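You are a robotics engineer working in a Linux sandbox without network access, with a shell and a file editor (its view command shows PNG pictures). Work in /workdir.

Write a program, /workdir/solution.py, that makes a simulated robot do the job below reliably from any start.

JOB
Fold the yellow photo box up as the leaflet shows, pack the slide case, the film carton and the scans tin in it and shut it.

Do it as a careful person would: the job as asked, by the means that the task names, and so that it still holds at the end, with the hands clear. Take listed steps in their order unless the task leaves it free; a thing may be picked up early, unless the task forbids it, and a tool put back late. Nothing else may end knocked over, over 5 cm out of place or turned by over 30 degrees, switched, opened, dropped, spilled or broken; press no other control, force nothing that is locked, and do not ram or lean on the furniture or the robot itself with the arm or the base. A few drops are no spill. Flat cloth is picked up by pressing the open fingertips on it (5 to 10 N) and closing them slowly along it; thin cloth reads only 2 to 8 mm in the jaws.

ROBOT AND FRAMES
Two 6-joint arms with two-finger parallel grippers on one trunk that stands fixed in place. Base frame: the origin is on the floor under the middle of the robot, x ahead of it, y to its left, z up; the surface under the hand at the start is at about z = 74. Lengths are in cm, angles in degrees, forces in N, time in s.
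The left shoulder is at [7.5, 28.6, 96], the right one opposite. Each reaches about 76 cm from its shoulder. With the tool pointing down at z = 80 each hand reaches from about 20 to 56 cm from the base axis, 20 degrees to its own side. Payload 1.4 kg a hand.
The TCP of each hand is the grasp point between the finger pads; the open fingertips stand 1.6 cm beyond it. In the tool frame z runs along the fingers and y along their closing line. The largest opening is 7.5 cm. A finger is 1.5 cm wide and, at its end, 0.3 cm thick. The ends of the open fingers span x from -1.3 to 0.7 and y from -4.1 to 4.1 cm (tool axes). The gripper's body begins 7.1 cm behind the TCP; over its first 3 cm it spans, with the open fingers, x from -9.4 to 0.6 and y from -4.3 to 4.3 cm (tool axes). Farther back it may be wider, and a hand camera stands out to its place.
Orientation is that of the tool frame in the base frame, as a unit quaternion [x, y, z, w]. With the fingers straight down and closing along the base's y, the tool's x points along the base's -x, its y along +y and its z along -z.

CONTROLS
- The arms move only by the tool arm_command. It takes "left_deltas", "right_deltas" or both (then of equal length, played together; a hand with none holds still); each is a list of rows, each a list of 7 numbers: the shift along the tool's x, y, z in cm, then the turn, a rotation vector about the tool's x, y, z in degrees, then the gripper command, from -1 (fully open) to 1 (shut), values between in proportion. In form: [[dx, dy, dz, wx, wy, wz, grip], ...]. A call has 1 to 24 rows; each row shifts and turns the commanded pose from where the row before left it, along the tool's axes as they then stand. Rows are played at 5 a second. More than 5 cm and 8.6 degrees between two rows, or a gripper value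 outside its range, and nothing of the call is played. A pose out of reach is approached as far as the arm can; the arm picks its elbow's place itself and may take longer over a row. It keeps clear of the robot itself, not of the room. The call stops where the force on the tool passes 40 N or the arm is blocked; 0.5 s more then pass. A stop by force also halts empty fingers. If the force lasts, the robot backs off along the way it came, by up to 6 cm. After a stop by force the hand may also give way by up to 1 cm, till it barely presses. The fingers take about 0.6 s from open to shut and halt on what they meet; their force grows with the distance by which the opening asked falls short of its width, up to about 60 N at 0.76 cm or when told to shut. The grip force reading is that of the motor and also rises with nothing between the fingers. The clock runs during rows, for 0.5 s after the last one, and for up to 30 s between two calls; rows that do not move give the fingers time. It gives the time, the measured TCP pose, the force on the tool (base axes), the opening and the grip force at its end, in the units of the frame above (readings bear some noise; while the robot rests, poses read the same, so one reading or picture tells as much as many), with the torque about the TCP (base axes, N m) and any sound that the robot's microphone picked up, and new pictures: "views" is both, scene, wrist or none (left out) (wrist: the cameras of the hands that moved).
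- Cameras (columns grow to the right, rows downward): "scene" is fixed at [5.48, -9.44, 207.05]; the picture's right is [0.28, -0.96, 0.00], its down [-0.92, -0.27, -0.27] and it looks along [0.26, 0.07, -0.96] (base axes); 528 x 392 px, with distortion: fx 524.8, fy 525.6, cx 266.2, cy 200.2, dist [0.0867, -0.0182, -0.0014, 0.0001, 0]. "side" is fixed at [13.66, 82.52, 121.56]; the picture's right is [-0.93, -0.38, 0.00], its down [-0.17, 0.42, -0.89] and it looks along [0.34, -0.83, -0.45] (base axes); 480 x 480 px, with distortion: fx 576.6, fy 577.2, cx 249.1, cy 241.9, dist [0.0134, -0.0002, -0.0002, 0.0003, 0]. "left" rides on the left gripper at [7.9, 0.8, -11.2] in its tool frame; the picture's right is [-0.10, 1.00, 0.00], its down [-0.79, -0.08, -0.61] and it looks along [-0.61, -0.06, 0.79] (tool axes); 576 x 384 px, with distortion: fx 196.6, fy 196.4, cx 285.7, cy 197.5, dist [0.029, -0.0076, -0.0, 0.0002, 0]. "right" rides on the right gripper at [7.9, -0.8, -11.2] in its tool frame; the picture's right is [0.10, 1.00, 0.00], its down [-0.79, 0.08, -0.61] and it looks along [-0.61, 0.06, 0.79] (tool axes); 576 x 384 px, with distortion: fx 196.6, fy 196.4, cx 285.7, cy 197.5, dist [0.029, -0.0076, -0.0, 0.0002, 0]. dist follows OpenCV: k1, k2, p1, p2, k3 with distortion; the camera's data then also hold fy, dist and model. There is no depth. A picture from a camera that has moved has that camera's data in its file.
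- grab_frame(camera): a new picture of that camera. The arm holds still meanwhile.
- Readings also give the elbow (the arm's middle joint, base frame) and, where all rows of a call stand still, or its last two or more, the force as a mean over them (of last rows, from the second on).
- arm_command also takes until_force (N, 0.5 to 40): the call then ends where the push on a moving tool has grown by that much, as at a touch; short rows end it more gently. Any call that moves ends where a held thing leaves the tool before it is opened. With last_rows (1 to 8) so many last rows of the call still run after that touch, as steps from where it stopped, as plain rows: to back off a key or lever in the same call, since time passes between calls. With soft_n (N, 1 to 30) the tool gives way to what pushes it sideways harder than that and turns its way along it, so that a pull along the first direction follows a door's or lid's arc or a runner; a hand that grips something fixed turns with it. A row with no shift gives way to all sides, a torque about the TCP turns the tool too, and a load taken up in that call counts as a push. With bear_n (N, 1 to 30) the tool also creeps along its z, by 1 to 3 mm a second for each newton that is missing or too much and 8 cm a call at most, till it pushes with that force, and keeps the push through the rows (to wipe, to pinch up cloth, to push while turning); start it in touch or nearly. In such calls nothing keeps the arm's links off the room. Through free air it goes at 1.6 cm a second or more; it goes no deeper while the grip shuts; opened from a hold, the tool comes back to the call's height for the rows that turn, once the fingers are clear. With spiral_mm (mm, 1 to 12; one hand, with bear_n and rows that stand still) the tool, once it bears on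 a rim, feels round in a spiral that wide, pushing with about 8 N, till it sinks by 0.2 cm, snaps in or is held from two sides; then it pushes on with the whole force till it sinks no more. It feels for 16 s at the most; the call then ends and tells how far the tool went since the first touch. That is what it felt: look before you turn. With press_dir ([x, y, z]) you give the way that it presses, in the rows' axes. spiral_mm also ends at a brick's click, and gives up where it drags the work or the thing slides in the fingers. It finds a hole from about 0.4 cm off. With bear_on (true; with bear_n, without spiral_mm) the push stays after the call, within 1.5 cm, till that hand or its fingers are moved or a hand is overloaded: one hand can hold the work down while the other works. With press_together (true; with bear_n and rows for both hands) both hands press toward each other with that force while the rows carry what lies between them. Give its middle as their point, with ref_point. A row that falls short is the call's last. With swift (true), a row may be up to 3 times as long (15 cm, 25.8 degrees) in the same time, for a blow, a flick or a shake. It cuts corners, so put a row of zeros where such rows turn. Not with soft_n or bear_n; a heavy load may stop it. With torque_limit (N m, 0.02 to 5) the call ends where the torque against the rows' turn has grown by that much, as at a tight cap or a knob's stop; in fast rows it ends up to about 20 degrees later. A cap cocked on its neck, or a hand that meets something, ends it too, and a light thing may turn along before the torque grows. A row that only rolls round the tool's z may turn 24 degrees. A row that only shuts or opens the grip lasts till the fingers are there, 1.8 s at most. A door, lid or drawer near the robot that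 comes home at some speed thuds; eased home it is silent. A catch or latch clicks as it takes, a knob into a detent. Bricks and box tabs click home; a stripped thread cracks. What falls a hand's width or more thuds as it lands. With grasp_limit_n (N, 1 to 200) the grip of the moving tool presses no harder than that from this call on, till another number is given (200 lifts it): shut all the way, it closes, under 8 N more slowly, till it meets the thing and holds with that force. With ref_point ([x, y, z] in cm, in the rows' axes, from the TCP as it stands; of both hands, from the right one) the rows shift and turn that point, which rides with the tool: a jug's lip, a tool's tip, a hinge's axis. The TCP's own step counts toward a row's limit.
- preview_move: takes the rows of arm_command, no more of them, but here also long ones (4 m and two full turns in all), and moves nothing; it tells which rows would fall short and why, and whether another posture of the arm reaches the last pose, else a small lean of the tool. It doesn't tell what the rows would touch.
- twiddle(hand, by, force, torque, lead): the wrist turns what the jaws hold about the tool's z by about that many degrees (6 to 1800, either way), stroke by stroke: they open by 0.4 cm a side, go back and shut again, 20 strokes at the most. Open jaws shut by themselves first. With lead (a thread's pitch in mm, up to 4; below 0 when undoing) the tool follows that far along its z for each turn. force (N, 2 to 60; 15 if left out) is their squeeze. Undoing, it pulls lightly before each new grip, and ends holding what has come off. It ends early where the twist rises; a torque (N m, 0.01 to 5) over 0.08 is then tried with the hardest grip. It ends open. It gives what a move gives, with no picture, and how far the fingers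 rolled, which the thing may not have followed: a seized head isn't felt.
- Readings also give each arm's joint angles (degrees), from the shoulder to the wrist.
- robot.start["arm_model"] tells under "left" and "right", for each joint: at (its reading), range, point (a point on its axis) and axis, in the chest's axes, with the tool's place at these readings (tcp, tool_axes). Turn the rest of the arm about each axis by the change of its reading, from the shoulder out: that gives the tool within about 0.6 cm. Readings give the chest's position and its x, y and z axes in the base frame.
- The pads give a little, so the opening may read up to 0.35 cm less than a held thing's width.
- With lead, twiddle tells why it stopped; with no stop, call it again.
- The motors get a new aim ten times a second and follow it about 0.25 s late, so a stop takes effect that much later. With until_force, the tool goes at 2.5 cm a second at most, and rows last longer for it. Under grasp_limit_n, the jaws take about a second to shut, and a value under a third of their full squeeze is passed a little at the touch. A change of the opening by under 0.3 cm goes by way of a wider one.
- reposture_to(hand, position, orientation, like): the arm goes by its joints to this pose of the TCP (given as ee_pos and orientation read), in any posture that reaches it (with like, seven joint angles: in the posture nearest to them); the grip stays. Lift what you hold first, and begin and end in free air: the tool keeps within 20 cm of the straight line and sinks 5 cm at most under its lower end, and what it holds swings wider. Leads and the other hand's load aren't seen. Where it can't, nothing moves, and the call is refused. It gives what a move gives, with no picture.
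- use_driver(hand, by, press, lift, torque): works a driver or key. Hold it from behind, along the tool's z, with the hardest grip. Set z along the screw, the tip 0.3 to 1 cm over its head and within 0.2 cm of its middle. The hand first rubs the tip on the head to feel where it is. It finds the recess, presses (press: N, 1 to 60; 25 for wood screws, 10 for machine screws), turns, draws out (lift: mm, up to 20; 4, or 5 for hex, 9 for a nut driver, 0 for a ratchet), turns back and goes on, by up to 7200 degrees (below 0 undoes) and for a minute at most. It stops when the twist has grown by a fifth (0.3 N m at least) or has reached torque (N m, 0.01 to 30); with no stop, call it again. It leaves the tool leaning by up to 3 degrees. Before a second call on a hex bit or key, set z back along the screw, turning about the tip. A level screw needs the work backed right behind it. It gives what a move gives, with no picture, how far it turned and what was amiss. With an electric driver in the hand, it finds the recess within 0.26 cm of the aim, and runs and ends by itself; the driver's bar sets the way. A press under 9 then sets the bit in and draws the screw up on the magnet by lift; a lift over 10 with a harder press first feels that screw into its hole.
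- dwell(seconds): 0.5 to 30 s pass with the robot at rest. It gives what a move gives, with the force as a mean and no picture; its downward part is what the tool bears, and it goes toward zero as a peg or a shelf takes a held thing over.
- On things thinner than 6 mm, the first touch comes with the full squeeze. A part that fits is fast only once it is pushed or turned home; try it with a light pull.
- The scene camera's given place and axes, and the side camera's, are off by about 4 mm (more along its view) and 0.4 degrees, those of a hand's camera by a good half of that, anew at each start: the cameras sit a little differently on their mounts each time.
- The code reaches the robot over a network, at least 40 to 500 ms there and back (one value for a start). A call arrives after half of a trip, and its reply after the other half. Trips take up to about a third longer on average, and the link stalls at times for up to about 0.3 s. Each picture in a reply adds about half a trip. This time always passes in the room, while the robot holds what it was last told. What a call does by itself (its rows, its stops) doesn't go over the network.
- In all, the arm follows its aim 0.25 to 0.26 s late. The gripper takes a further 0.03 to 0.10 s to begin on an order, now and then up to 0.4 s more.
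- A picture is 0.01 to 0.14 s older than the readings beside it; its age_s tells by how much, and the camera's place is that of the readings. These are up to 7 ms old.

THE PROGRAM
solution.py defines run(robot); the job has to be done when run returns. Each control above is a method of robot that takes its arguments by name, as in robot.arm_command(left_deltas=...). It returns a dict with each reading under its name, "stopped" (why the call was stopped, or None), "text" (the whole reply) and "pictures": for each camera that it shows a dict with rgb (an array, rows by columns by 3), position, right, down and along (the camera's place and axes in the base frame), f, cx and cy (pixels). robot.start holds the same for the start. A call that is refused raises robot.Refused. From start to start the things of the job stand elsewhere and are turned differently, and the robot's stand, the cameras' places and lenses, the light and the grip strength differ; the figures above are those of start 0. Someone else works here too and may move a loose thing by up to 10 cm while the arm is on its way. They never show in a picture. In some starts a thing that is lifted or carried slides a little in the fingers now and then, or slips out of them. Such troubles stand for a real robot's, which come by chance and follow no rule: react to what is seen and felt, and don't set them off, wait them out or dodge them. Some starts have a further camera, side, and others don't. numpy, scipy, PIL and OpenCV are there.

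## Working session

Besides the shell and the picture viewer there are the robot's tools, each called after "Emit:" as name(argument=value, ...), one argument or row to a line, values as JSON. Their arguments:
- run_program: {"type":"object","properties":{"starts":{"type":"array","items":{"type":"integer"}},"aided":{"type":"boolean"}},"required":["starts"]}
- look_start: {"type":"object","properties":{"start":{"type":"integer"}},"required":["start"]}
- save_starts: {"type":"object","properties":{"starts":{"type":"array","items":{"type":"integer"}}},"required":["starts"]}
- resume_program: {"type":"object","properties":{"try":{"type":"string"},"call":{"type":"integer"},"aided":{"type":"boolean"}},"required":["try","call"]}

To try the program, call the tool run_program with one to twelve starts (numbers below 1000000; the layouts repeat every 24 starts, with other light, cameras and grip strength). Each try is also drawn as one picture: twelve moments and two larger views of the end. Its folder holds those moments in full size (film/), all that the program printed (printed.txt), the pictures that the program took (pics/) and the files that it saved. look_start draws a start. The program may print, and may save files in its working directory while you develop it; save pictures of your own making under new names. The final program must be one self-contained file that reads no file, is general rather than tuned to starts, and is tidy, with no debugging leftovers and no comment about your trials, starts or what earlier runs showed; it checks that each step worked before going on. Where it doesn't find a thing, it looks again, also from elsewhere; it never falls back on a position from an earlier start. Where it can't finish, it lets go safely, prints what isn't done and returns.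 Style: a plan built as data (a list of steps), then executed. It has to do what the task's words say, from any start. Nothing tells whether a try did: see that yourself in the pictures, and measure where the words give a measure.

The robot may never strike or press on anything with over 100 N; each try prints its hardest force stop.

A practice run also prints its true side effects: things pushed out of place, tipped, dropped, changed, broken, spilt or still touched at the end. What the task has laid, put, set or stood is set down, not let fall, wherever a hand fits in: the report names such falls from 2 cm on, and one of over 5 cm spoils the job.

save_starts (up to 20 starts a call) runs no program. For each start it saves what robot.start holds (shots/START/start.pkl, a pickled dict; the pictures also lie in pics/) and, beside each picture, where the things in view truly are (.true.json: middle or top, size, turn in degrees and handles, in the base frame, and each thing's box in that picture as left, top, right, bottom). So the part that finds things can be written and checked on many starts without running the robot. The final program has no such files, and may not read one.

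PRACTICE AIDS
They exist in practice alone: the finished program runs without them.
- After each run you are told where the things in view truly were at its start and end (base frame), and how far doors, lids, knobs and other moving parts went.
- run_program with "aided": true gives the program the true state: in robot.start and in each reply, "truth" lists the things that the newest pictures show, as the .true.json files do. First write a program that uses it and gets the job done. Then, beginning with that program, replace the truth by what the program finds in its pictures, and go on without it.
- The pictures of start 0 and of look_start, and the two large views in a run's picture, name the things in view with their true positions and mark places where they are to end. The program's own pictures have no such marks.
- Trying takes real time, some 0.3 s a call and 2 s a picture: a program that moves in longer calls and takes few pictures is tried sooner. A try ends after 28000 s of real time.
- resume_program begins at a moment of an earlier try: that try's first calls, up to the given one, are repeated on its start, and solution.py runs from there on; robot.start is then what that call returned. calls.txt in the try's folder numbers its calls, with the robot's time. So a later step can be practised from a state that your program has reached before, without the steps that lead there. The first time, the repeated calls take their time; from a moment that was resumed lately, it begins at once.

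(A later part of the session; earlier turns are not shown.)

```bash
cd /workdir && cat src/e_arms.py src/g_job.py
```

```text
# ---------------------------------------------------------------- moving
JOINT_LAG = np.array([0.05, 0.2, 0.15, 0.7, 0.7, 1.2])   # how far friction holds a joint back


class Failed(Exception):
    """A step did not work out."""


class OutOfReach(Failed):
    """A stroke cannot be done with the box where it is."""

    def __init__(self, stroke):
        super().__init__('the box is out of reach')
        self.stroke = stroke


class Arms:
    """Moves the hands to true poses, allowing for the soft joints."""

    def __init__(self, robot, belief):
        self.robot, self.belief, self.reading = robot, belief, robot.start
        self.aim = {hand: self.read(hand) for hand in HANDS}
        self.opening = {hand: min(self.gap(hand), OPEN) for hand in HANDS}
        self.goal = {hand: self.joints(hand) for hand in HANDS}
        self.trim = {hand: np.zeros(6) for hand in HANDS}
        self.leaning, self.clicks = set(), 0

    def read(self, hand):
        return (np.array(self.reading[hand + '_ee_pos'], float),
                Rotation.from_quat(self.reading[hand + '_orientation']).as_matrix())

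    def joints(self, hand):
        return joints_for(hand, *self.read(hand))[0]

    def pose(self, hand):
        return self.belief.true_pose(hand, self.joints(hand))

    def gap(self, hand):
        return self.reading[hand + '_finger_gap']

    def force(self, hand):
        return np.array(self.reading[hand + '_contact_force'], float)

    def spheres(self, hand):
        return arm_spheres(hand, joints_for(hand, *self.pose(hand))[0], self.gap(hand))

    def grip_value(self, gap):
        return float(np.clip(1 - 2 * gap / OPEN, -1, 1))

    def send(self, rows, **options):
        """Plays the rows of one hand or both, while a leaning hand keeps its push; gives the reason if they were stopped."""
        count = max(map(len, rows.values()))
        played = {hand: rows.get(hand, []) + [[0.0] * 6 + [self.grip_value(self.opening[hand])]] * count
                  for hand in self.leaning | set(rows)}
        for i in range(0, count, 24):
            deltas = {hand + '_deltas': part[i:min(i + 24, count)] for hand, part in played.items()}
            self.reading = self.robot.arm_command(**deltas, **options)
            self.clicks += str(self.reading.get('heard')).count('click')
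            if self.reading['stopped'] or 'out of reach' in self.reading['text']:
                for hand in rows:
                    self.aim[hand], self.goal[hand] = self.read(hand), self.joints(hand)
                return self.reading['stopped'] or 'out of reach'
        for hand in rows:
            idle = not any(played[hand][count - 1][:6]) and norm(self.force(hand)) < 6
            if idle and norm(self.read(hand)[0] - self.aim[hand][0]) > 2.2:
                self.aim[hand], self.goal[hand] = self.read(hand), self.joints(hand)
        return None

    def rows(self, hand, ps, Rs, gaps=None, pushes=None, points=None, speed=8.0, spin=35.0, least=1):
        """The rows that lead through true poses, leaning into the given pushes (N) at the given points."""
        ps, Rs, rows = np.reshape(ps, (-1, 3)), np.reshape(Rs, (-1, 3, 3)), []
        gaps = np.broadcast_to(self.opening[hand] if gaps is None else gaps, len(ps))
        for i, goal in enumerate(self.belief.reading_for(hand, ps, Rs)):
            q = goal + self.trim[hand] + JOINT_LAG * np.tanh((goal - self.goal[hand]) / 0.7)
            if pushes is not None:
                pivots, axes, _ = chain(hand, goal)
                lever = np.reshape(points, (-1, 3))[i] - ps[i] + pivots[6] - pivots[:6]
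                q = q + np.degrees((np.cross(lever / 100, np.reshape(pushes, (-1, 3))[i]) * axes).sum(1) / STIFFNESS)
            (p0, R0), (p1, R1) = self.aim[hand], tool_pose(hand, np.clip(q, JOINT_RANGE[:, 0] + 0.5, JOINT_RANGE[:, 1] - 0.5))
            w = rotvec(R0.T @ R1)
            count = max(int(max(norm(p1 - p0) / speed, norm(w) / spin, abs(gaps[i] - self.opening[hand]) / 10) * 5) + 1, least)
            for k in range(count):
                gap = self.opening[hand] + (gaps[i] - self.opening[hand]) * (k + 1) / count
                rows.append([*((p1 - p0) @ R0 @ turn(w, k / count) / count).tolist(), *(w / count).tolist(), self.grip_value(gap)])
            self.aim[hand], self.goal[hand], self.opening[hand] = (p1, R1), goal, float(gaps[i])
        return rows

    def follow(self, hand, ps, Rs, gaps=None, pushes=None, points=None, speed=8.0, spin=35.0, rest=0, **options):
        """Moves through true poses and rests for so many rows."""
        rows = self.rows(hand, ps, Rs, gaps, pushes, points, speed, spin)
        return self.send({hand: rows + [[0.0] * 6 + rows[-1][6:]] * rest}, **options)

    def grip(self, hand, gap, rows=1, **options):
        self.opening[hand] = gap
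        return self.send({hand: [[0.0] * 6 + [self.grip_value(gap)]] * rows}, **options)

    def shift(self, hand, way, gap=None, speed=10.0, **options):
        """Shifts the aim by a vector, whatever the hand touches."""
        count = int(norm(way) / speed * 5) + 1
        self.opening[hand] = self.opening[hand] if gap is None else gap
        p, R = self.aim[hand]
        self.aim[hand] = p + way, R
        self.goal[hand] = self.goal[hand] + joints_for(hand, p + way, R)[0] - joints_for(hand, p, R)[0]
        return self.send({hand: [[*(way @ R / count).tolist(), 0.0, 0.0, 0.0, self.grip_value(self.opening[hand])]] * count}, **options)

    def settle(self, hand, p, R, gap=None, within=0.2):
        """Goes to a pose in free air and corrects what the joints fall short by."""
        self.follow(hand, p, R, gap, rest=1)
        for _ in range(2):
            if norm(self.pose(hand)[0] - p) < within:
                break
            miss = self.goal[hand] - self.joints(hand)
            q = joints_for(hand, *self.aim[hand])[0] + miss
            self.trim[hand], kept = q - self.goal[hand], self.trim[hand]
            self.follow(hand, p, R, rest=1)
            self.trim[hand] = kept

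    def swing(self, hand, q):
        """Goes by the joints to the posture q."""
        p, R = tool_pose(hand, q)
        try:
            self.reading = self.robot.reposture_to(hand=hand, position=p.tolist(),
                                                   orientation=Rotation.from_matrix(R).as_quat().tolist())
        except self.robot.Refused:
            if self.follow(hand, *self.belief.true_pose(hand, np.linspace(self.joints(hand), q, 9)[1:]), speed=15):
                raise Failed(f'the {hand} arm cannot get there')
            return
        self.aim[hand], self.goal[hand] = (p, R), q
        if self.reading['stopped']:
            for arm in HANDS:
                self.aim[arm], self.goal[arm] = self.read(arm), self.joints(arm)
            raise Failed(f'the {hand} arm met something on its way')

    def wait(self, seconds):
        self.reading = self.robot.dwell(seconds=seconds)

    def bear(self, hand, newtons):
        """Presses straight down, and goes on pressing while the other hand works."""
        down = (-Z @ self.aim[hand][1]).tolist()
        stopped = self.grip(hand, self.opening[hand], rows=7, bear_n=newtons, press_dir=down, bear_on=True)
        self.aim[hand], self.goal[hand] = self.read(hand), self.joints(hand)
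        return stopped


# ---------------------------------------------------------------- the robot at the table
AXES = np.arange(25, 54, 1.5), np.arange(-20, 29, 2.0), np.arange(-45, 61, 5.0)
PLACES = grid(*AXES)          # where the box may be slid to
MIDST = np.array([38, 5, 0])  # where the two arms work together best
ANYWHERE = (40, 10, 0), (22.5, 30, 56)  # the middle and the span of the places where the box may lie
HANDY = np.array([35, -27, 0])  # where the right hand picks things up best
LOOKOUTS = [('right', (32, -28, 100)), ('right', (48, -15, 98)), ('left', (42, 15, 100))]
BEARABLE = 9                  # the highest cost at which a stroke is still tried


class Worker:
    """Looks, gets about and moves the fingers along strokes."""

    def __init__(self, robot):
        self.robot = robot
        self.belief = Belief(robot.start)
        self.arms = Arms(robot, self.belief)
        self.things, self.table, self.leaflet = make_things(), None, None
        self.holding, self.away = None, Z

    # ----- looking
    def angle(self, hinge):
        return self.belief[hinge][0]

    def view(self, name):
        view = View(name, self.robot.grab_frame(camera=name)['pictures'][name], self.belief.mounts[name])
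        self.belief.expect((name, 'play'), 0)
        view.eye, view.axes = self.belief.camera(view)
        for hand in HANDS:
            view.hide(self.arms.spheres(hand), RADII + (0.6 if hand == name else 1.5))
            if hand != name:
                pivots = chain(hand, self.arms.joints(hand))[0]
                view.hide(np.vstack([np.linspace(pivots[i], pivots[i + 1], 7) for i in (1, 2)]), np.full(14, 6.5))
        return view

    def look(self, name, *hinges):
        """Brings the estimate of the box up to date from one camera; the named hinges may be anywhere."""
        view = self.view(name)
        if not (self.belief.fit(view, hinges) or self.refit(view, hinges, self.belief['box'], (12.5, 12.5, 32))
                or name == 'scene' and self.refit(view, hinges, *ANYWHERE)):
            raise Failed('the box was not seen')
        view.eye, view.axes = self.belief.camera(view)
        return view

    def refit(self, view, hinges, middle, span):
        """Searches a view for the box within a span of places; tells whether it was found."""
        kept = self.belief.x.copy(), self.belief.cov.copy()
        self.belief.expect('box', find_box(view, self.belief.angles(), middle, span), [1.2, 1.2, 4])
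        if self.belief.fit(view, hinges):
            return True
        self.belief.x, self.belief.cov = kept
        return False

    def look_round(self):
        """Looks for the box from above and, failing that, through the hands' cameras."""
        for name, p in [('scene', None), *LOOKOUTS]:
            if p:
                self.go(name, np.array(p, float), DOWN)
                self.arms.wait(0.5)
            try:
                return self.look(name)
            except Failed:
                continue
            finally:
                if p:
                    self.park(name)
        raise Failed('the box was not found')

    def watch(self, view):
        """Brings the places of the loose things up to date from a view; those that it does not show stay as they are."""
        colours, loose = Colours(view, self.things), [thing for thing in self.things if thing.packed is None]
        options = [[(None, 0.55)] + [(place, merit) for place, merit in thing.candidates(colours)
                                     if merit > 0.55 and self.table.outside(place) < 6 and self.leaflet_gap(place) > 0]
                   for thing in loose]

        def merit(choice):
            places = [place[:2] for place, _ in choice if place is not None]
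            return sum(merit for _, merit in choice) - 9 * sum(norm(a - b) < 3 for a, b in combinations(places, 2))

        for thing, (place, _) in zip(loose, max(product(*options), key=merit)):
            if place is not None:
                thing.place = place

    def search(self, things):
        """Looks for things from above and then through the hands' cameras, until all of them are seen."""
        for thing in things:
            thing.place = None
        for hand in HANDS:
            self.park(hand)
        self.watch(self.view('scene'))
        for hand, p in LOOKOUTS:
            if any(thing.place is None for thing in things):
                self.go(hand, np.array(p, float), DOWN)
                self.arms.wait(0.5)
                self.watch(self.view(hand))
                self.park(hand)
        for thing in things:
            if thing.place is None:
                raise Failed(f'the {thing.name} was not found')

    def survey(self):
        """Finds the box, the table, the leaflet and the things."""
        views = [self.view(hand) for hand in HANDS]
        for hand in HANDS:
            self.arms.swing(hand, PARK[hand])
        self.belief.expect('box', find_box(self.view('scene'), {}, *ANYWHERE), [1.2, 1.2, 3])
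        scene = self.look('scene')
        for view in views:
            self.belief.fit(view)
            view.eye, view.axes = self.belief.camera(view)
        self.table, (p, R) = find_table(scene, self.belief['box']), self.belief.box()
        card = p + self.card(parts=['face'])[::3] @ R.T
        for view in (*views, scene):
            view.hide(card, np.full(len(card), 2.0))
        self.leaflet = find_leaflet([*views, scene], self.table, p)
        self.search(self.things)

    # ----- what stands about
    def leaflet_gap(self, points):
        """How far points lie from the leaflet, seen from above."""
        local = (points[..., :2] - self.leaflet[:2]) @ turn(Z, self.leaflet[2])[:2, :2]
        return np.maximum(-local[..., 0], abs(local[..., 1]) - 22)

    def card(self, angles=None, skip=(), parts=('face', 'rim')):
        """Points of the card in the box frame, with some hinges at other angles."""
        poses = panel_poses({**self.belief.angles(), **(angles or {})})
        return np.vstack([card_points(poses, part, [n for n in PANELS if n == 'base' or n not in skip]) for part in parts])

    def body(self, thing, box=None):
        """Points of a thing in the room."""
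        if thing.packed is None:
            return np.zeros((0, 3)) if thing.place is None else thing.at(thing.place, thing.body)
        p, R = box or self.belief.box()
        return p + thing.at(thing.packed, thing.body, CARD - TABLE) @ R.T

    def room(self, skip=(), states=(None,), box=None, slack=0.0):
        """What stands about, without the panels and things to skip, with the card in each of some states."""
        p, R = box = box or self.belief.box()
        card = np.vstack([self.card(angles, skip) for angles in states])
        leaflet = leaflet_face(np.linspace(-22, 22, 30)[:, None], np.linspace(0, 1.03, 20)) - X
        points = [p + card[card[:, 2] > 0.9] @ R.T, frame(self.leaflet)[0] + leaflet @ frame(self.leaflet)[1].T]
        return Room(np.vstack(points + [self.body(thing, box) for thing in self.things if thing not in skip]), slack)

    # ----- getting about
    def route(self, hand, q):
        """The postures that lead to q, by a detour where the straight way is not clear, and how much room they lack."""
        room, other, start = self.room(), self.arms.spheres(OTHER[hand]), self.arms.joints(hand)

        def raised(joints, height):
            p, R = tool_pose(hand, joints)
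            return joints_for(hand, p + height * Z, R)[0]

        def clearance(route):
            ways = np.vstack([np.linspace(a, b, 12) for a, b in zip(route, route[1:])])
            spheres = arm_spheres(hand, joints_for(hand, *self.belief.true_pose(hand, ways))[0], self.arms.gap(hand))
            gaps = np.minimum(np.minimum(room.gap(spheres), arms_gap(spheres, other) - 1), spheres[..., 2].min(1) - TABLE - 1)
            wanted = np.interp(np.arange(len(gaps)), [0, 4, len(gaps) - 5, len(gaps) - 1], [gaps[0] - 0.3, 2, 2, gaps[-1] - 0.3])
            return (gaps - np.minimum(wanted, 2)).min()

        ups = [(raised(start, height), raised(q, height)) for height in (5, 10, 16)]
        detours = [[]] + [way for a, b in ups for way in ([(a + b) / 2], [a], [b], [a, b])]
        detours += [[PARK[hand]]] + [[a, PARK[hand], b] for a, b in ups]
        routes = [[start, *detour, q] for detour in sorted(detours, key=len)
                  if all(joints_for(hand, *tool_pose(hand, v))[1] > 1 for v in detour)]
        best = next((route for route in routes if clearance(route) >= 0), None) or max(routes, key=clearance)
        return best[1:], -clearance(best)

    def travel(self, hand, q):
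        """Takes the arm to a posture; the other arm makes way where it must and can."""
        (route, lack), other = self.route(hand, q), OTHER[hand]
        if lack > 0.5 and other != self.holding and abs(self.arms.joints(other) - PARK[other]).max() > 5:
            aside, lack_aside = self.route(other, PARK[other])
            if lack_aside < lack:
                for posture in aside:
                    self.arms.swing(other, posture)
                route, _ = self.route(hand, q)
        for posture in route:
            self.arms.swing(hand, posture)

    def go(self, hand, p, R):
        self.belief.expect((hand, 'play'), 0)
        self.travel(hand, self.belief.reading_for(hand, p, R))

    def park(self, hand):
        if abs(self.arms.joints(hand) - PARK[hand]).max() > 5:
            self.travel(hand, PARK[hand])

    def make_way(self, hand, spheres):
        """Parks the hand if it is near where the other arm is going to be."""
        if arms_gap(self.arms.spheres(hand), spheres) < 6:
            self.park(hand)

    def withdraw(self):
        """Lets go of everything and takes both hands away."""
        self.let_go()
        self.arms.leaning.clear()
        for hand in HANDS:
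            if self.arms.pose(hand)[0][2] < TABLE + 9:
                if self.arms.gap(hand) > 0.2:
                    self.arms.grip(hand, min(self.arms.gap(hand) + 2, OPEN), rows=4)
                self.arms.shift(hand, 8 * Z, speed=6)
        for hand in sorted(HANDS, key=lambda hand: -HANDS[hand] * self.arms.pose(hand)[0][1]):
            self.park(hand)

    def recover(self):
        """Takes the hands away and finds the box and the loose things anew."""
        self.withdraw()
        self.belief.loosen('box', [1.5, 1.5, 5])
        for name in HINGES:
            self.belief.loosen(name, 4 * (self.angle(name) > 10))
        self.look_round()
        self.search([thing for thing in self.things if thing.packed is None])

    # ----- holding the box and working on it
    def hold(self, hand, holds, which):
        """Keeps the box in place for the other hand."""
        (p, R), away = holds.poses(self.belief.box(), which), self.belief.box()[1] @ holds.away
        self.make_way(OTHER[hand], arm_spheres(hand, joints_for(hand, p + np.outer([0, 7], away), R)[0], holds.gap))
        self.go(hand, p + 7 * away, R)
        self.arms.grip(hand, holds.gap, rows=3, grasp_limit_n=25)
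        if holds.touched:
            self.confirm(hand)
            p, R = holds.poses(self.belief.box(), which)
            self.arms.settle(hand, p + 2 * away, R)
        self.arms.follow(hand, [p + away, p], [R, R], speed=12)
        self.holding, self.away = hand, away
        if holds.push:
            stopped = self.arms.follow(hand, p, R, pushes=self.belief.box()[1] @ holds.push, points=p + R @ (TIP * Z), rest=1)
            self.arms.leaning.add(hand)
        else:
            stopped = self.arms.bear(hand, 17)
        if stopped:
            raise Failed('the box could not be held')

    def let_go(self):
        if self.holding:
            hand, self.holding = self.holding, None
            self.arms.shift(hand, 9 * self.away, speed=15)
            self.arms.leaning.discard(hand)

    def confirm(self, hand):
        """Looks whether the box is about where the hand went for it."""
        before = self.belief['box'].copy()
        self.look(hand)
        if norm((self.belief['box'] - before) / [3, 3, 9]) > 1:
            raise Failed('the box has moved')

    def consider(self, stroke, box, skip=(), angles=None, held=None):
        """The best choice of hand, stance and hold for a stroke; held gives the spheres of a hand that holds already."""
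        p, R, _ = stroke.poses(box, stroke.ways, stroke.stances)
        task = p, R, stroke.ways[:, 4], stroke.stance_costs(box), self.room([*stroke.touched, *skip], [angles], box)
        if held is not None:
            return choose(*task, lambda hand: ([0], np.zeros(1), held[None, None]), set(stroke.hands) - {self.holding})
        if not stroke.holds:
            return choose(*task, hands=stroke.hands)
        states = [{**(angles or {}), **later} for later in ({}, *stroke.later)]
        holds, room = stroke.holds, self.room([*stroke.holds.touched, *skip], states, box)
        p, R = holds.poses(box)
        return choose(*task, lambda hand: postures(hand, p[:, None], R[:, None], holds.gap, holds.costs, room), stroke.hands)

    def supported(self, stroke, places):
        """Whether the table is under the box and the fingertips that bear on it."""
        p, R = frame(places)
        return self.table.outside(p[..., None, :] + stroke.feet() @ transposed(R)).max(-1) < 0

    def within_reach(self, stroke, skip=()):
        """Gives the choice for a stroke with the box where it is."""
        choice = self.consider(stroke, self.belief.box(), skip)
        if choice[0] > BEARABLE or not self.supported(stroke, self.belief['box']):
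            raise OutOfReach(stroke)
        return choice

    def take_stance(self, stroke):
        """Lets one hand hold the box if the stroke needs it, and brings the other over the stroke's start."""
        box, cost, which = self.belief.box(), np.inf, None
        if self.holding and stroke.holds and norm(stroke.holds.poses(box)[0] - self.arms.pose(self.holding)[0]).min() < 2:
            cost, hand, i, spheres, _ = self.consider(stroke, box, held=self.arms.spheres(self.holding))
        if cost > 3:
            self.let_go()
            cost, hand, i, spheres, which = self.within_reach(stroke)
        stroke.hand, stroke.stance = hand, stroke.stances[i]
        if which is not None:
            self.hold(OTHER[hand], stroke.holds, which)
        elif not self.holding:
            self.make_way(OTHER[hand], spheres)
        self.come_over(stroke)

    def come_over(self, stroke):
        p, R, _ = stroke.poses(self.belief.box(), stroke.ways[0])
        self.go(stroke.hand, p[0], R[0])
        self.arms.grip(stroke.hand, stroke.ways[0, 4], rows=3, grasp_limit_n=30)
        self.confirm(stroke.hand)

    def course(self, stroke, ways, pushes=None, gaps=None, at=0 * Z):
        """What the arms need to follow ways; pushes are (along, out, up) in N, at so far from the fingertip."""
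        box, ways = self.belief.box(), np.atleast_2d(ways)
        p, R, tips = stroke.poses(box, ways)
        if pushes is not None:
            pushes = np.broadcast_to(pushes, tips.shape) @ (box[1] @ stroke.axes).T
        return stroke.hand, p, R, ways[:, 4] if gaps is None else gaps, pushes, tips + box[1] @ stroke.axes @ at

    def trace(self, stroke, ways, pushes=None, gaps=None, at=0 * Z, **options):
        """Takes the fingers through ways."""
        return self.arms.follow(*self.course(stroke, ways, pushes, gaps, at), **options)

    def approach(self, stroke, way):
        p, R, _ = stroke.poses(self.belief.box(), way)
        self.arms.settle(stroke.hand, p[0], R[0], way[4])

    def insist(self, stroke, way, push, **options):
        """Pushes on toward a way until the fingertip is there; gives the push that it took."""
        push = np.array(push, float)
        for _ in range(3):
            self.trace(stroke, way, push, rest=1, **options)
            miss = way[:3] - self.way(stroke, way[5])[:3]
            if miss @ unit(push) < 0.25:
                break
            push += np.clip(3 * miss, -2, 2)
        return push

    def set_down(self, stroke, way):
        """Lowers the fingertips until they bear on the card or the table."""
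        for height in (1, 0.15, -0.1, -0.35, -0.6):
            self.trace(stroke, way + [0, 0, height, 0, 0, 0], speed=8 if height == 1 else 3, rest=height < 1)
            if height < 1 and self.arms.force(stroke.hand)[2] > 7:
                break

    def way(self, stroke, finger):
        return stroke.way_of(self.belief.box(), self.arms.pose(stroke.hand), self.arms.gap(stroke.hand), finger)
```

```bash
cd /workdir && cat src/g_lfold.py src/h_run.py
```

```text
# ---------------------------------------------------------------- folding
ROLLED = {'front wall': 90, 'wall top': 80, 'inner wall': 100, 'left side': 89, 'right side': 89,
          'left front ear': 90, 'right front ear': 90, 'left back ear': 92, 'right back ear': 88}
UNROLLED = {**ROLLED, 'front wall': 52, 'wall top': 37, 'inner wall': 66, 'left side': 85, 'right side': 85}
SHUT = {'back wall': 88, 'lid': 92, 'flap': 88}
AJAR = [{'back wall': wall, 'lid': lid, 'flap': flap} for wall, lid, flap in ((88, 83, 50), (88, 70, 75), (52, 48, 65), (48, 24, 60))]


class Job(Mover):
    """The folds of the leaflet."""

    def fold(self, name, enough, most):
        """Folds a flat panel up with one hand, pinch by pinch, until it rests at the angle that is enough."""
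        stroke = fold_stroke(name, enough)
        self.take_stance(stroke)
        for _ in range(8):
            if self.angle(name) > enough:
                return self.trace(stroke, self.way(stroke, INNER) + [0, 0, 6, 0, 0, 0])
            self.pinch(stroke, name, most)
        raise Failed(f'the {name} does not stay up')

    def pinch(self, stroke, name, most):
        """Takes a panel as far over as one pinch and one roll of the hand will, and looks where it stays."""
        angle = self.angle(name)
        ways, reached, shut = pinch_ways(span(name), angle, 45 if angle > 4 else 28, most)
        self.set_down(stroke, ways[0])
        ways[:, 2] = self.way(stroke, INNER)[2]
        stopped = self.trace(stroke, ways[1], [0, 0, -stroke.press[0]], gaps=shut, rest=3, grasp_limit_n=14 if angle < 4 else 10)
        stroke.press += -6 if stopped else 0.6 * np.clip(21 - self.arms.force(stroke.hand)[2], -8, 5)
        if not stopped:
            ways[:, :2] = self.way(stroke, INNER)[:2]
            pushes = np.linspace([0, 0, -stroke.press[0]], [0, -4 * (angle > 45), -stroke.press[1]], 5)[1:]
            stopped = self.trace(stroke, ways[2:], pushes, gaps=shut, spin=22, rest=3 if angle > 18 else 0)
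            stroke.press[1] += -6 if stopped else 0.6 * np.clip(21 - self.arms.force(stroke.hand)[2], -8, 5)
        if angle > 55 and not stopped:
            self.arms.wait(12)
        way = self.way(stroke, INNER)
        way[4] = OPEN
        self.trace(stroke, [way, [0, way[1], 1.2, 25, OPEN, INNER], [0, way[1], 2.5, 0, OPEN, INNER]], rest=1)
        if stopped:
            self.arms.swing(stroke.hand, self.arms.goal[stroke.hand])
        self.belief.loosen('box', [0.6, 0.6, 2])
        self.belief.expect(name, max(sprung_back(reached), angle), 8)
        if 'side' in name and angle > 45:
            for ear in family(name)[1:]:
                self.belief.expect(ear, -7, 6)
        self.look(stroke.hand, name)
        if angle < 4 and self.angle(name) > 11:
            self.belief.expect(name, 11, 4)

    def tuck(self, name):
        """Turns an ear in, nearly onto its side wall, so that it springs back to a right angle."""
        side = PANELS[name].parent
        stroke = tuck_stroke(name, self.angle(side))
        self.take_stance(stroke)
        ways = tuck_stroke(name, self.angle(side)).ways
        self.trace(stroke, ways[:2])
        self.trace(stroke, ways[2:10], speed=7, rest=8)
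        self.trace(stroke, ways[10:], rest=1)
        self.belief.loosen('box', [0.5, 0.5, 2])
        self.belief.expect(side, self.angle(side) - 3, 6)
        self.belief.expect(name, 85, 8)
        self.look(stroke.hand, name)
        if self.angle(name) < 68:
            raise Failed(f'the {name} does not stay in')

    def nudge(self, side):
        """Sets a side wall as upright as its crease will leave it."""
        stroke = nudge_stroke(side)
        self.take_stance(stroke)
        self.trace(stroke, stroke.ways[:3], rest=3)
        self.trace(stroke, stroke.ways[3:])
        self.belief.expect(side, 84, 3)

    def raise_front(self):
        """Hooks the lifted edge of the inner wall and takes the front wall upright."""
        if self.angle('inner wall') < 12:
            self.fold('inner wall', 14, 144)
        stroke, (ways, pushes) = raise_stroke(), front_ways(RAISING)
        self.take_stance(stroke)
        self.approach(stroke, stroke.ways[1])
        self.trace(stroke, ways, pushes, speed=5, rest=8)
        self.trace(stroke, [ways[-2], ways[-3] + [0, 2, 1, 0, 0, 0], ways[-3] + [0, 4, 4, 10, 0, 0]], rest=1)
        self.belief.loosen('box', [0.4, 0.4, 1.5])
        self.belief.expect('front wall', 48, 6)
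        self.belief.expect('inner wall', 25, 5)
        self.look(stroke.hand, 'front wall')
        if self.angle('front wall') < 28:
            raise Failed('the front wall did not come up')

    def roll_front(self):
        """Rolls the wall top and the inner wall over the ears and presses the inner wall's tabs into the base."""
        stroke = roll_stroke() if self.angle('front wall') < 75 else tamp_stroke()
        self.take_stance(stroke)
        if stroke.holds:
            self.roll(stroke)
        else:
            self.trace(stroke, stroke.ways[1])
        locked = any(self.tamp(stroke, gap, roll) for gap, roll in ((0.78, 0), (0.83, 4), (0.76, -3)))
        self.trace(stroke, TAMPING[1], gaps=2.5, spin=10)
        self.trace(stroke, tamp_stroke().ways[0], rest=1)
        self.belief.loosen('box', [0.5, 1, 2])
        for name, angle in (ROLLED if locked else UNROLLED).items():
            self.belief.expect(name, angle, 5)
        self.belief.decide(self.view(stroke.hand), [ROLLED] if locked else [ROLLED, UNROLLED])
        if not locked:
            raise Failed('the tabs of the inner wall have not clicked in')

    def roll(self, stroke):
        """Takes the inner wall over and drags it down between the jaws."""
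        self.arms.clicks = 0
        if self.angle('wall top') < 25:
            self.approach(stroke, stroke.ways[1])
            self.trace(stroke, *front_ways(ROLLING), speed=4)
        else:
            self.trace(stroke, RESUMING[:2])
            self.trace(stroke, RESUMING[2:], [0, -3, 0], speed=4)
        self.trace(stroke, DRAGGING[0], [0, 1, -4], speed=4, grasp_limit_n=20)
        self.let_go()
        for way in DRAGGING[1:]:
            if self.trace(stroke, way, [0, 0, -3], speed=3):
                self.trace(stroke, way, [0, 0, -3], speed=3)
        self.trace(stroke, TAMPING[0], gaps=0.0, rest=4, grasp_limit_n=30)

    def tamp(self, stroke, gap, roll):
        """Squeezes the inner wall onto the ears, eases the grip and bears on the wall top; tells whether both tabs clicked."""
        ways = TAMPING + [0, 0, 0, roll, 0, 0, 0]
        self.arms.grip(stroke.hand, 0.0, rows=4, grasp_limit_n=30)
        self.trace(stroke, ways[1], gaps=0.0, spin=20)
        self.arms.grip(stroke.hand, gap, rows=4)
        for newtons in (10, 21, 26, 31):
            stopped = self.trace(stroke, ways[2], [0, 0, -newtons], gap, RAIL, speed=2, spin=10, rest=3)
            if stopped or self.arms.force(stroke.hand)[2] > 29 or self.arms.clicks >= 2 and newtons > 20:
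                break
        self.trace(stroke, ways[1], gaps=gap, spin=10)
        return self.arms.clicks >= 2

    def raise_back(self):
        """Takes the lid by a wing and swings the back wall upright, long enough for its crease to set."""
        stroke = lift_stroke()
        self.take_stance(stroke)
        self.approach(stroke, stroke.ways[0] - [0, 1, 1.5, 0, 0, 0])
        self.trace(stroke, stroke.ways[1])
        self.arms.grip(stroke.hand, 0.0, rows=4, grasp_limit_n=10)
        for way in stroke.ways[2:]:
            self.trace(stroke, way, gaps=0.0)
        self.arms.wait(15)
        way = np.array([self.way(stroke, MIDDLE)[0] + 1.9, *stroke.ways[-1, 1:4], 3.0, MIDDLE])
        self.trace(stroke, way, speed=3, rest=2)
        self.belief.expect('back wall', 40, 6)
        self.belief.expect('lid', 0, 4)
        self.belief.expect('left wing', 91, 3)
        self.trace(stroke, way + [0, 0, 3, -10, 0, 0], rest=1)
        self.let_go()
        self.belief.loosen('box', [0.5, 0.5, 2])
        self.look(stroke.hand, 'back wall')
        if self.angle('back wall') < 24:
            raise Failed('the back wall did not come up')

    def shut(self):
        """Shuts the lid, and looks from where it shows against the table whether it stays so."""
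        self.press_lid(self.lower_lid() if self.angle('lid') < 65 else None)
        p, R = self.belief.box()
        self.park('left')
        self.go('right', p + R @ [-6, -10, 13], DOWN)
        self.arms.wait(5)
        self.belief.loosen('box', [0.5, 0.8, 2])
        if self.belief.decide(self.view('right'), [SHUT, *AJAR]) != 0 or self.angle('back wall') + self.angle('lid') < 172:
            raise Failed('the lid does not stay shut')

    def press_lid(self, stroke):
        """Keeps the lid pressed home until its creases have set."""
        if not stroke:
            stroke = press_stroke()
            self.take_stance(stroke)
        (way,), (push,) = self.on_lid(stroke, 92)
        self.insist(stroke, way, push, speed=2)
        self.arms.wait(25)
        self.trace(stroke, way + [0, 0, 1.5, 0, 0, 0], speed=1)
        self.trace(stroke, way + [0, 3, 7, 0, 0, 0])
        self.arms.leaning.clear()
        for name, angle in SHUT.items():
            self.belief.expect(name, angle, 4)

    def lower_lid(self):
        """Pushes the back wall upright and the lid down; the other hand stops the box, then guides the flap in."""
        angles = self.angle('back wall'), self.angle('lid')
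        stroke, (ways, pushes) = shut_stroke(*angles), shut_ways(*angles)
        self.take_stance(stroke)
        self.trace(stroke, ways[1])
        for way, push in zip(ways[2:], pushes[2:]):
            self.trace(stroke, way, push, speed=5)
            if norm(self.arms.force(stroke.hand)) > 16:
                self.back_off(stroke)
                raise Failed('a wing stands on a side wall')
        poke = Stroke('front wall', [], np.zeros((1, 4)), ())
        poke.adopt(self.belief.box(), self.holding, self.arms.pose(self.holding)[1])
        self.holding = None
        self.arms.leaning = set(HANDS)
        if not any(self.guide_flap(stroke, poke, depth) for depth in (0.2, 0.7, 1.2)):
            self.back_off(stroke)
            raise Failed('the flap does not go in')
        return stroke

    def back_off(self, stroke):
        """Lets the lid come up again."""
        self.trace(stroke, lid_ways(SHUTTING[3::-1])[0])
        self.trace(stroke, stroke.ways[1::-1], rest=2)
        self.belief.loosen('box', [1, 2, 3])
        self.belief.decide(self.view(stroke.hand), AJAR[2:])

    def on_lid(self, stroke, *angles):
        """The ways and pushes by which the fingertips, going straight down, take the lid to these angles."""
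        ways, pushes = lid_ways([(90, angle) for angle in angles], np.clip(-self.way(stroke, MIDDLE)[1], 4.4, 6.5))
        return ways + [0, 0, stroke.lift, 0, 0, 0], pushes

    def hold_ajar(self, stroke, hand, angle):
        """Brings the lid to an angle, going by what the other hand's camera shows."""
        for _ in range(4):
            _, out, up = self.way(stroke, MIDDLE)[:3]
            angles = np.arange(40, 90.0)
            heights = lid_ways([(90, each) for each in angles], max(-out, 3))[0][:, 2]
            self.belief.loosen('box', [0.4, 0.8, 1.5])
            for name, value, spread in (('back wall', 89, 2), ('lid', np.interp(stroke.lift - up, -heights, angles), 6),
                                        ('flap', min(self.angle('flap'), 65), 6)):
                self.belief.expect(name, value, spread)
            self.look(hand)
            seen = self.angle('back wall') + self.angle('lid') - 90
            stroke.lift = np.clip(up - np.interp(seen, angles, heights), -1.2, 1.2)
            if abs(seen - angle) < 3:
                break
            (way,), (push,) = self.on_lid(stroke, angle)
            self.trace(stroke, way, push, speed=3, rest=3)

    def guide_flap(self, stroke, poke, depth):
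        """With the lid held ajar, bends the flap in past the front wall and lowers the lid onto it; tells whether it is in."""
        ahead = foremost(self.belief.box()[1].T @ self.arms.pose(poke.hand)[1]) @ poke.axes
        flap = np.array([[0, out - ahead[1], up - ahead[2], 0, 0, MIDDLE] for out, up in (
            (4.5, 8), (4.3, 12.3), (0.8, 10.3), (-2.3 - depth, 8.6), (-2.1 - depth, 7.7), (-1.3, 7.2), (1.5, 7.0))])
        if self.angle('lid') > 70:
            self.trace(stroke, *self.on_lid(stroke, 58))
        self.trace(poke, flap[:2], rest=2)
        self.hold_ajar(stroke, poke.hand, 62)
        lid, pushes = self.on_lid(stroke, 62, 69, 76, 85)
        self.trace(poke, flap[2])
        push = self.insist(poke, flap[3], [0, -4, -1], speed=3)
        for k, share in ((1, 1), (2, 1), (3, 0)):
            courses = self.course(stroke, lid[k], pushes[k] + [0, -2 * share, 0]), self.course(poke, flap[k + 3], push * share)
            self.arms.send({course[0]: self.arms.rows(*course, least=9 - 4 * share) for course in courses})
        self.trace(poke, flap[:2], rest=2)
        down = self.way(stroke, MIDDLE)[2] < lid[2, 2] + 0.2
        self.belief.loosen('box', [0.4, 0.8, 2])
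        return self.belief.decide(self.view(poke.hand), [{**SHUT, 'lid': 87}, *AJAR[:2]]) == 0 and down


# ---------------------------------------------------------------- the plan
class Step:
    """What to do, the stroke that has to be within reach for it, and the angles that it leaves."""

    def __init__(self, words, action, args, stroke, leaves):
        self.words, self.action, self.args, self.stroke, self.leaves = words, action, args, stroke, leaves


def fold_step(name, enough, most):
    return Step(f'fold the {name} up', Job.fold, (name, enough, most), fold_stroke(name, enough), {name: enough + 6})


def make_plan(job):
    """The steps in the leaflet's order; of the two sides, the one that is easier to reach comes first."""
    sides = [fold_step(side, 79, 144) for side in ('right side', 'left side')]
    sides.sort(key=lambda step: min(job.consider(step.stroke, job.belief.box(), job.things)[0], 20)
               + 20 * (not job.supported(step.stroke, job.belief['box'])))
    ears = [f'{side} {end} ear' for end in ('back', 'front') for side in ('left', 'right')]
    return [
        *sides,
        Step('lift the edge of the inner wall', Job.fold, ('inner wall', 14, 144), fold_stroke('inner wall', 14), {'inner wall': 20}),
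        *[Step(f'turn the {ear} in', Job.tuck, (ear,), tuck_stroke(ear), {ear: 88}) for ear in ears],
        Step('fold the front wall up', Job.raise_front, (), raise_stroke(), {'front wall': 46}),
        *[Step(f'set the {side} upright', Job.nudge, (side,), nudge_stroke(side), {}) for side in ('left side', 'right side')],
        Step('roll the inner wall over the ears', Job.roll_front, (), roll_stroke(), ROLLED),
        fold_step('left wing', 88, 155), fold_step('right wing', 88, 155), fold_step('flap', 45, 108),
        Step('fold the back wall up', Job.raise_back, (), lift_stroke(), {'back wall': 38}),
        *[Step(f'pack the {thing.name}', Job.pack, (thing,), pack_stroke(), {}) for thing in job.things],
        Step('shut the lid', Job.shut, (), shut_stroke(), {})]


def carry_out(job, steps):
    """Does the first of the steps; where it fails, looks at everything anew and tries again."""
    step, trouble = steps[0], None
    for _ in range(8):
        try:
            if isinstance(trouble, OutOfReach):
                job.relocate([Step(step.words, step.action, step.args, trouble.stroke, step.leaves), *steps[1:]])
            elif trouble:
                job.recover()
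            return step.action(job, *step.args)
        except Failed as error:
            trouble = error
    raise trouble


def run(robot):
    job, plan = Job(robot), None
    try:
        job.survey()
        plan = make_plan(job)
        while plan:
            carry_out(job, plan)
            plan.pop(0)
        print('The box is folded, packed and shut.')
    except (Failed, robot.Refused) as error:
        print(f'Stopped: {error}. Not done:', '; '.join(step.words for step in plan) if plan else 'the whole job')
    try:
        job.withdraw()
    except (Failed, robot.Refused) as error:
        print(f'The hands could not be taken all the way back: {error}')
```

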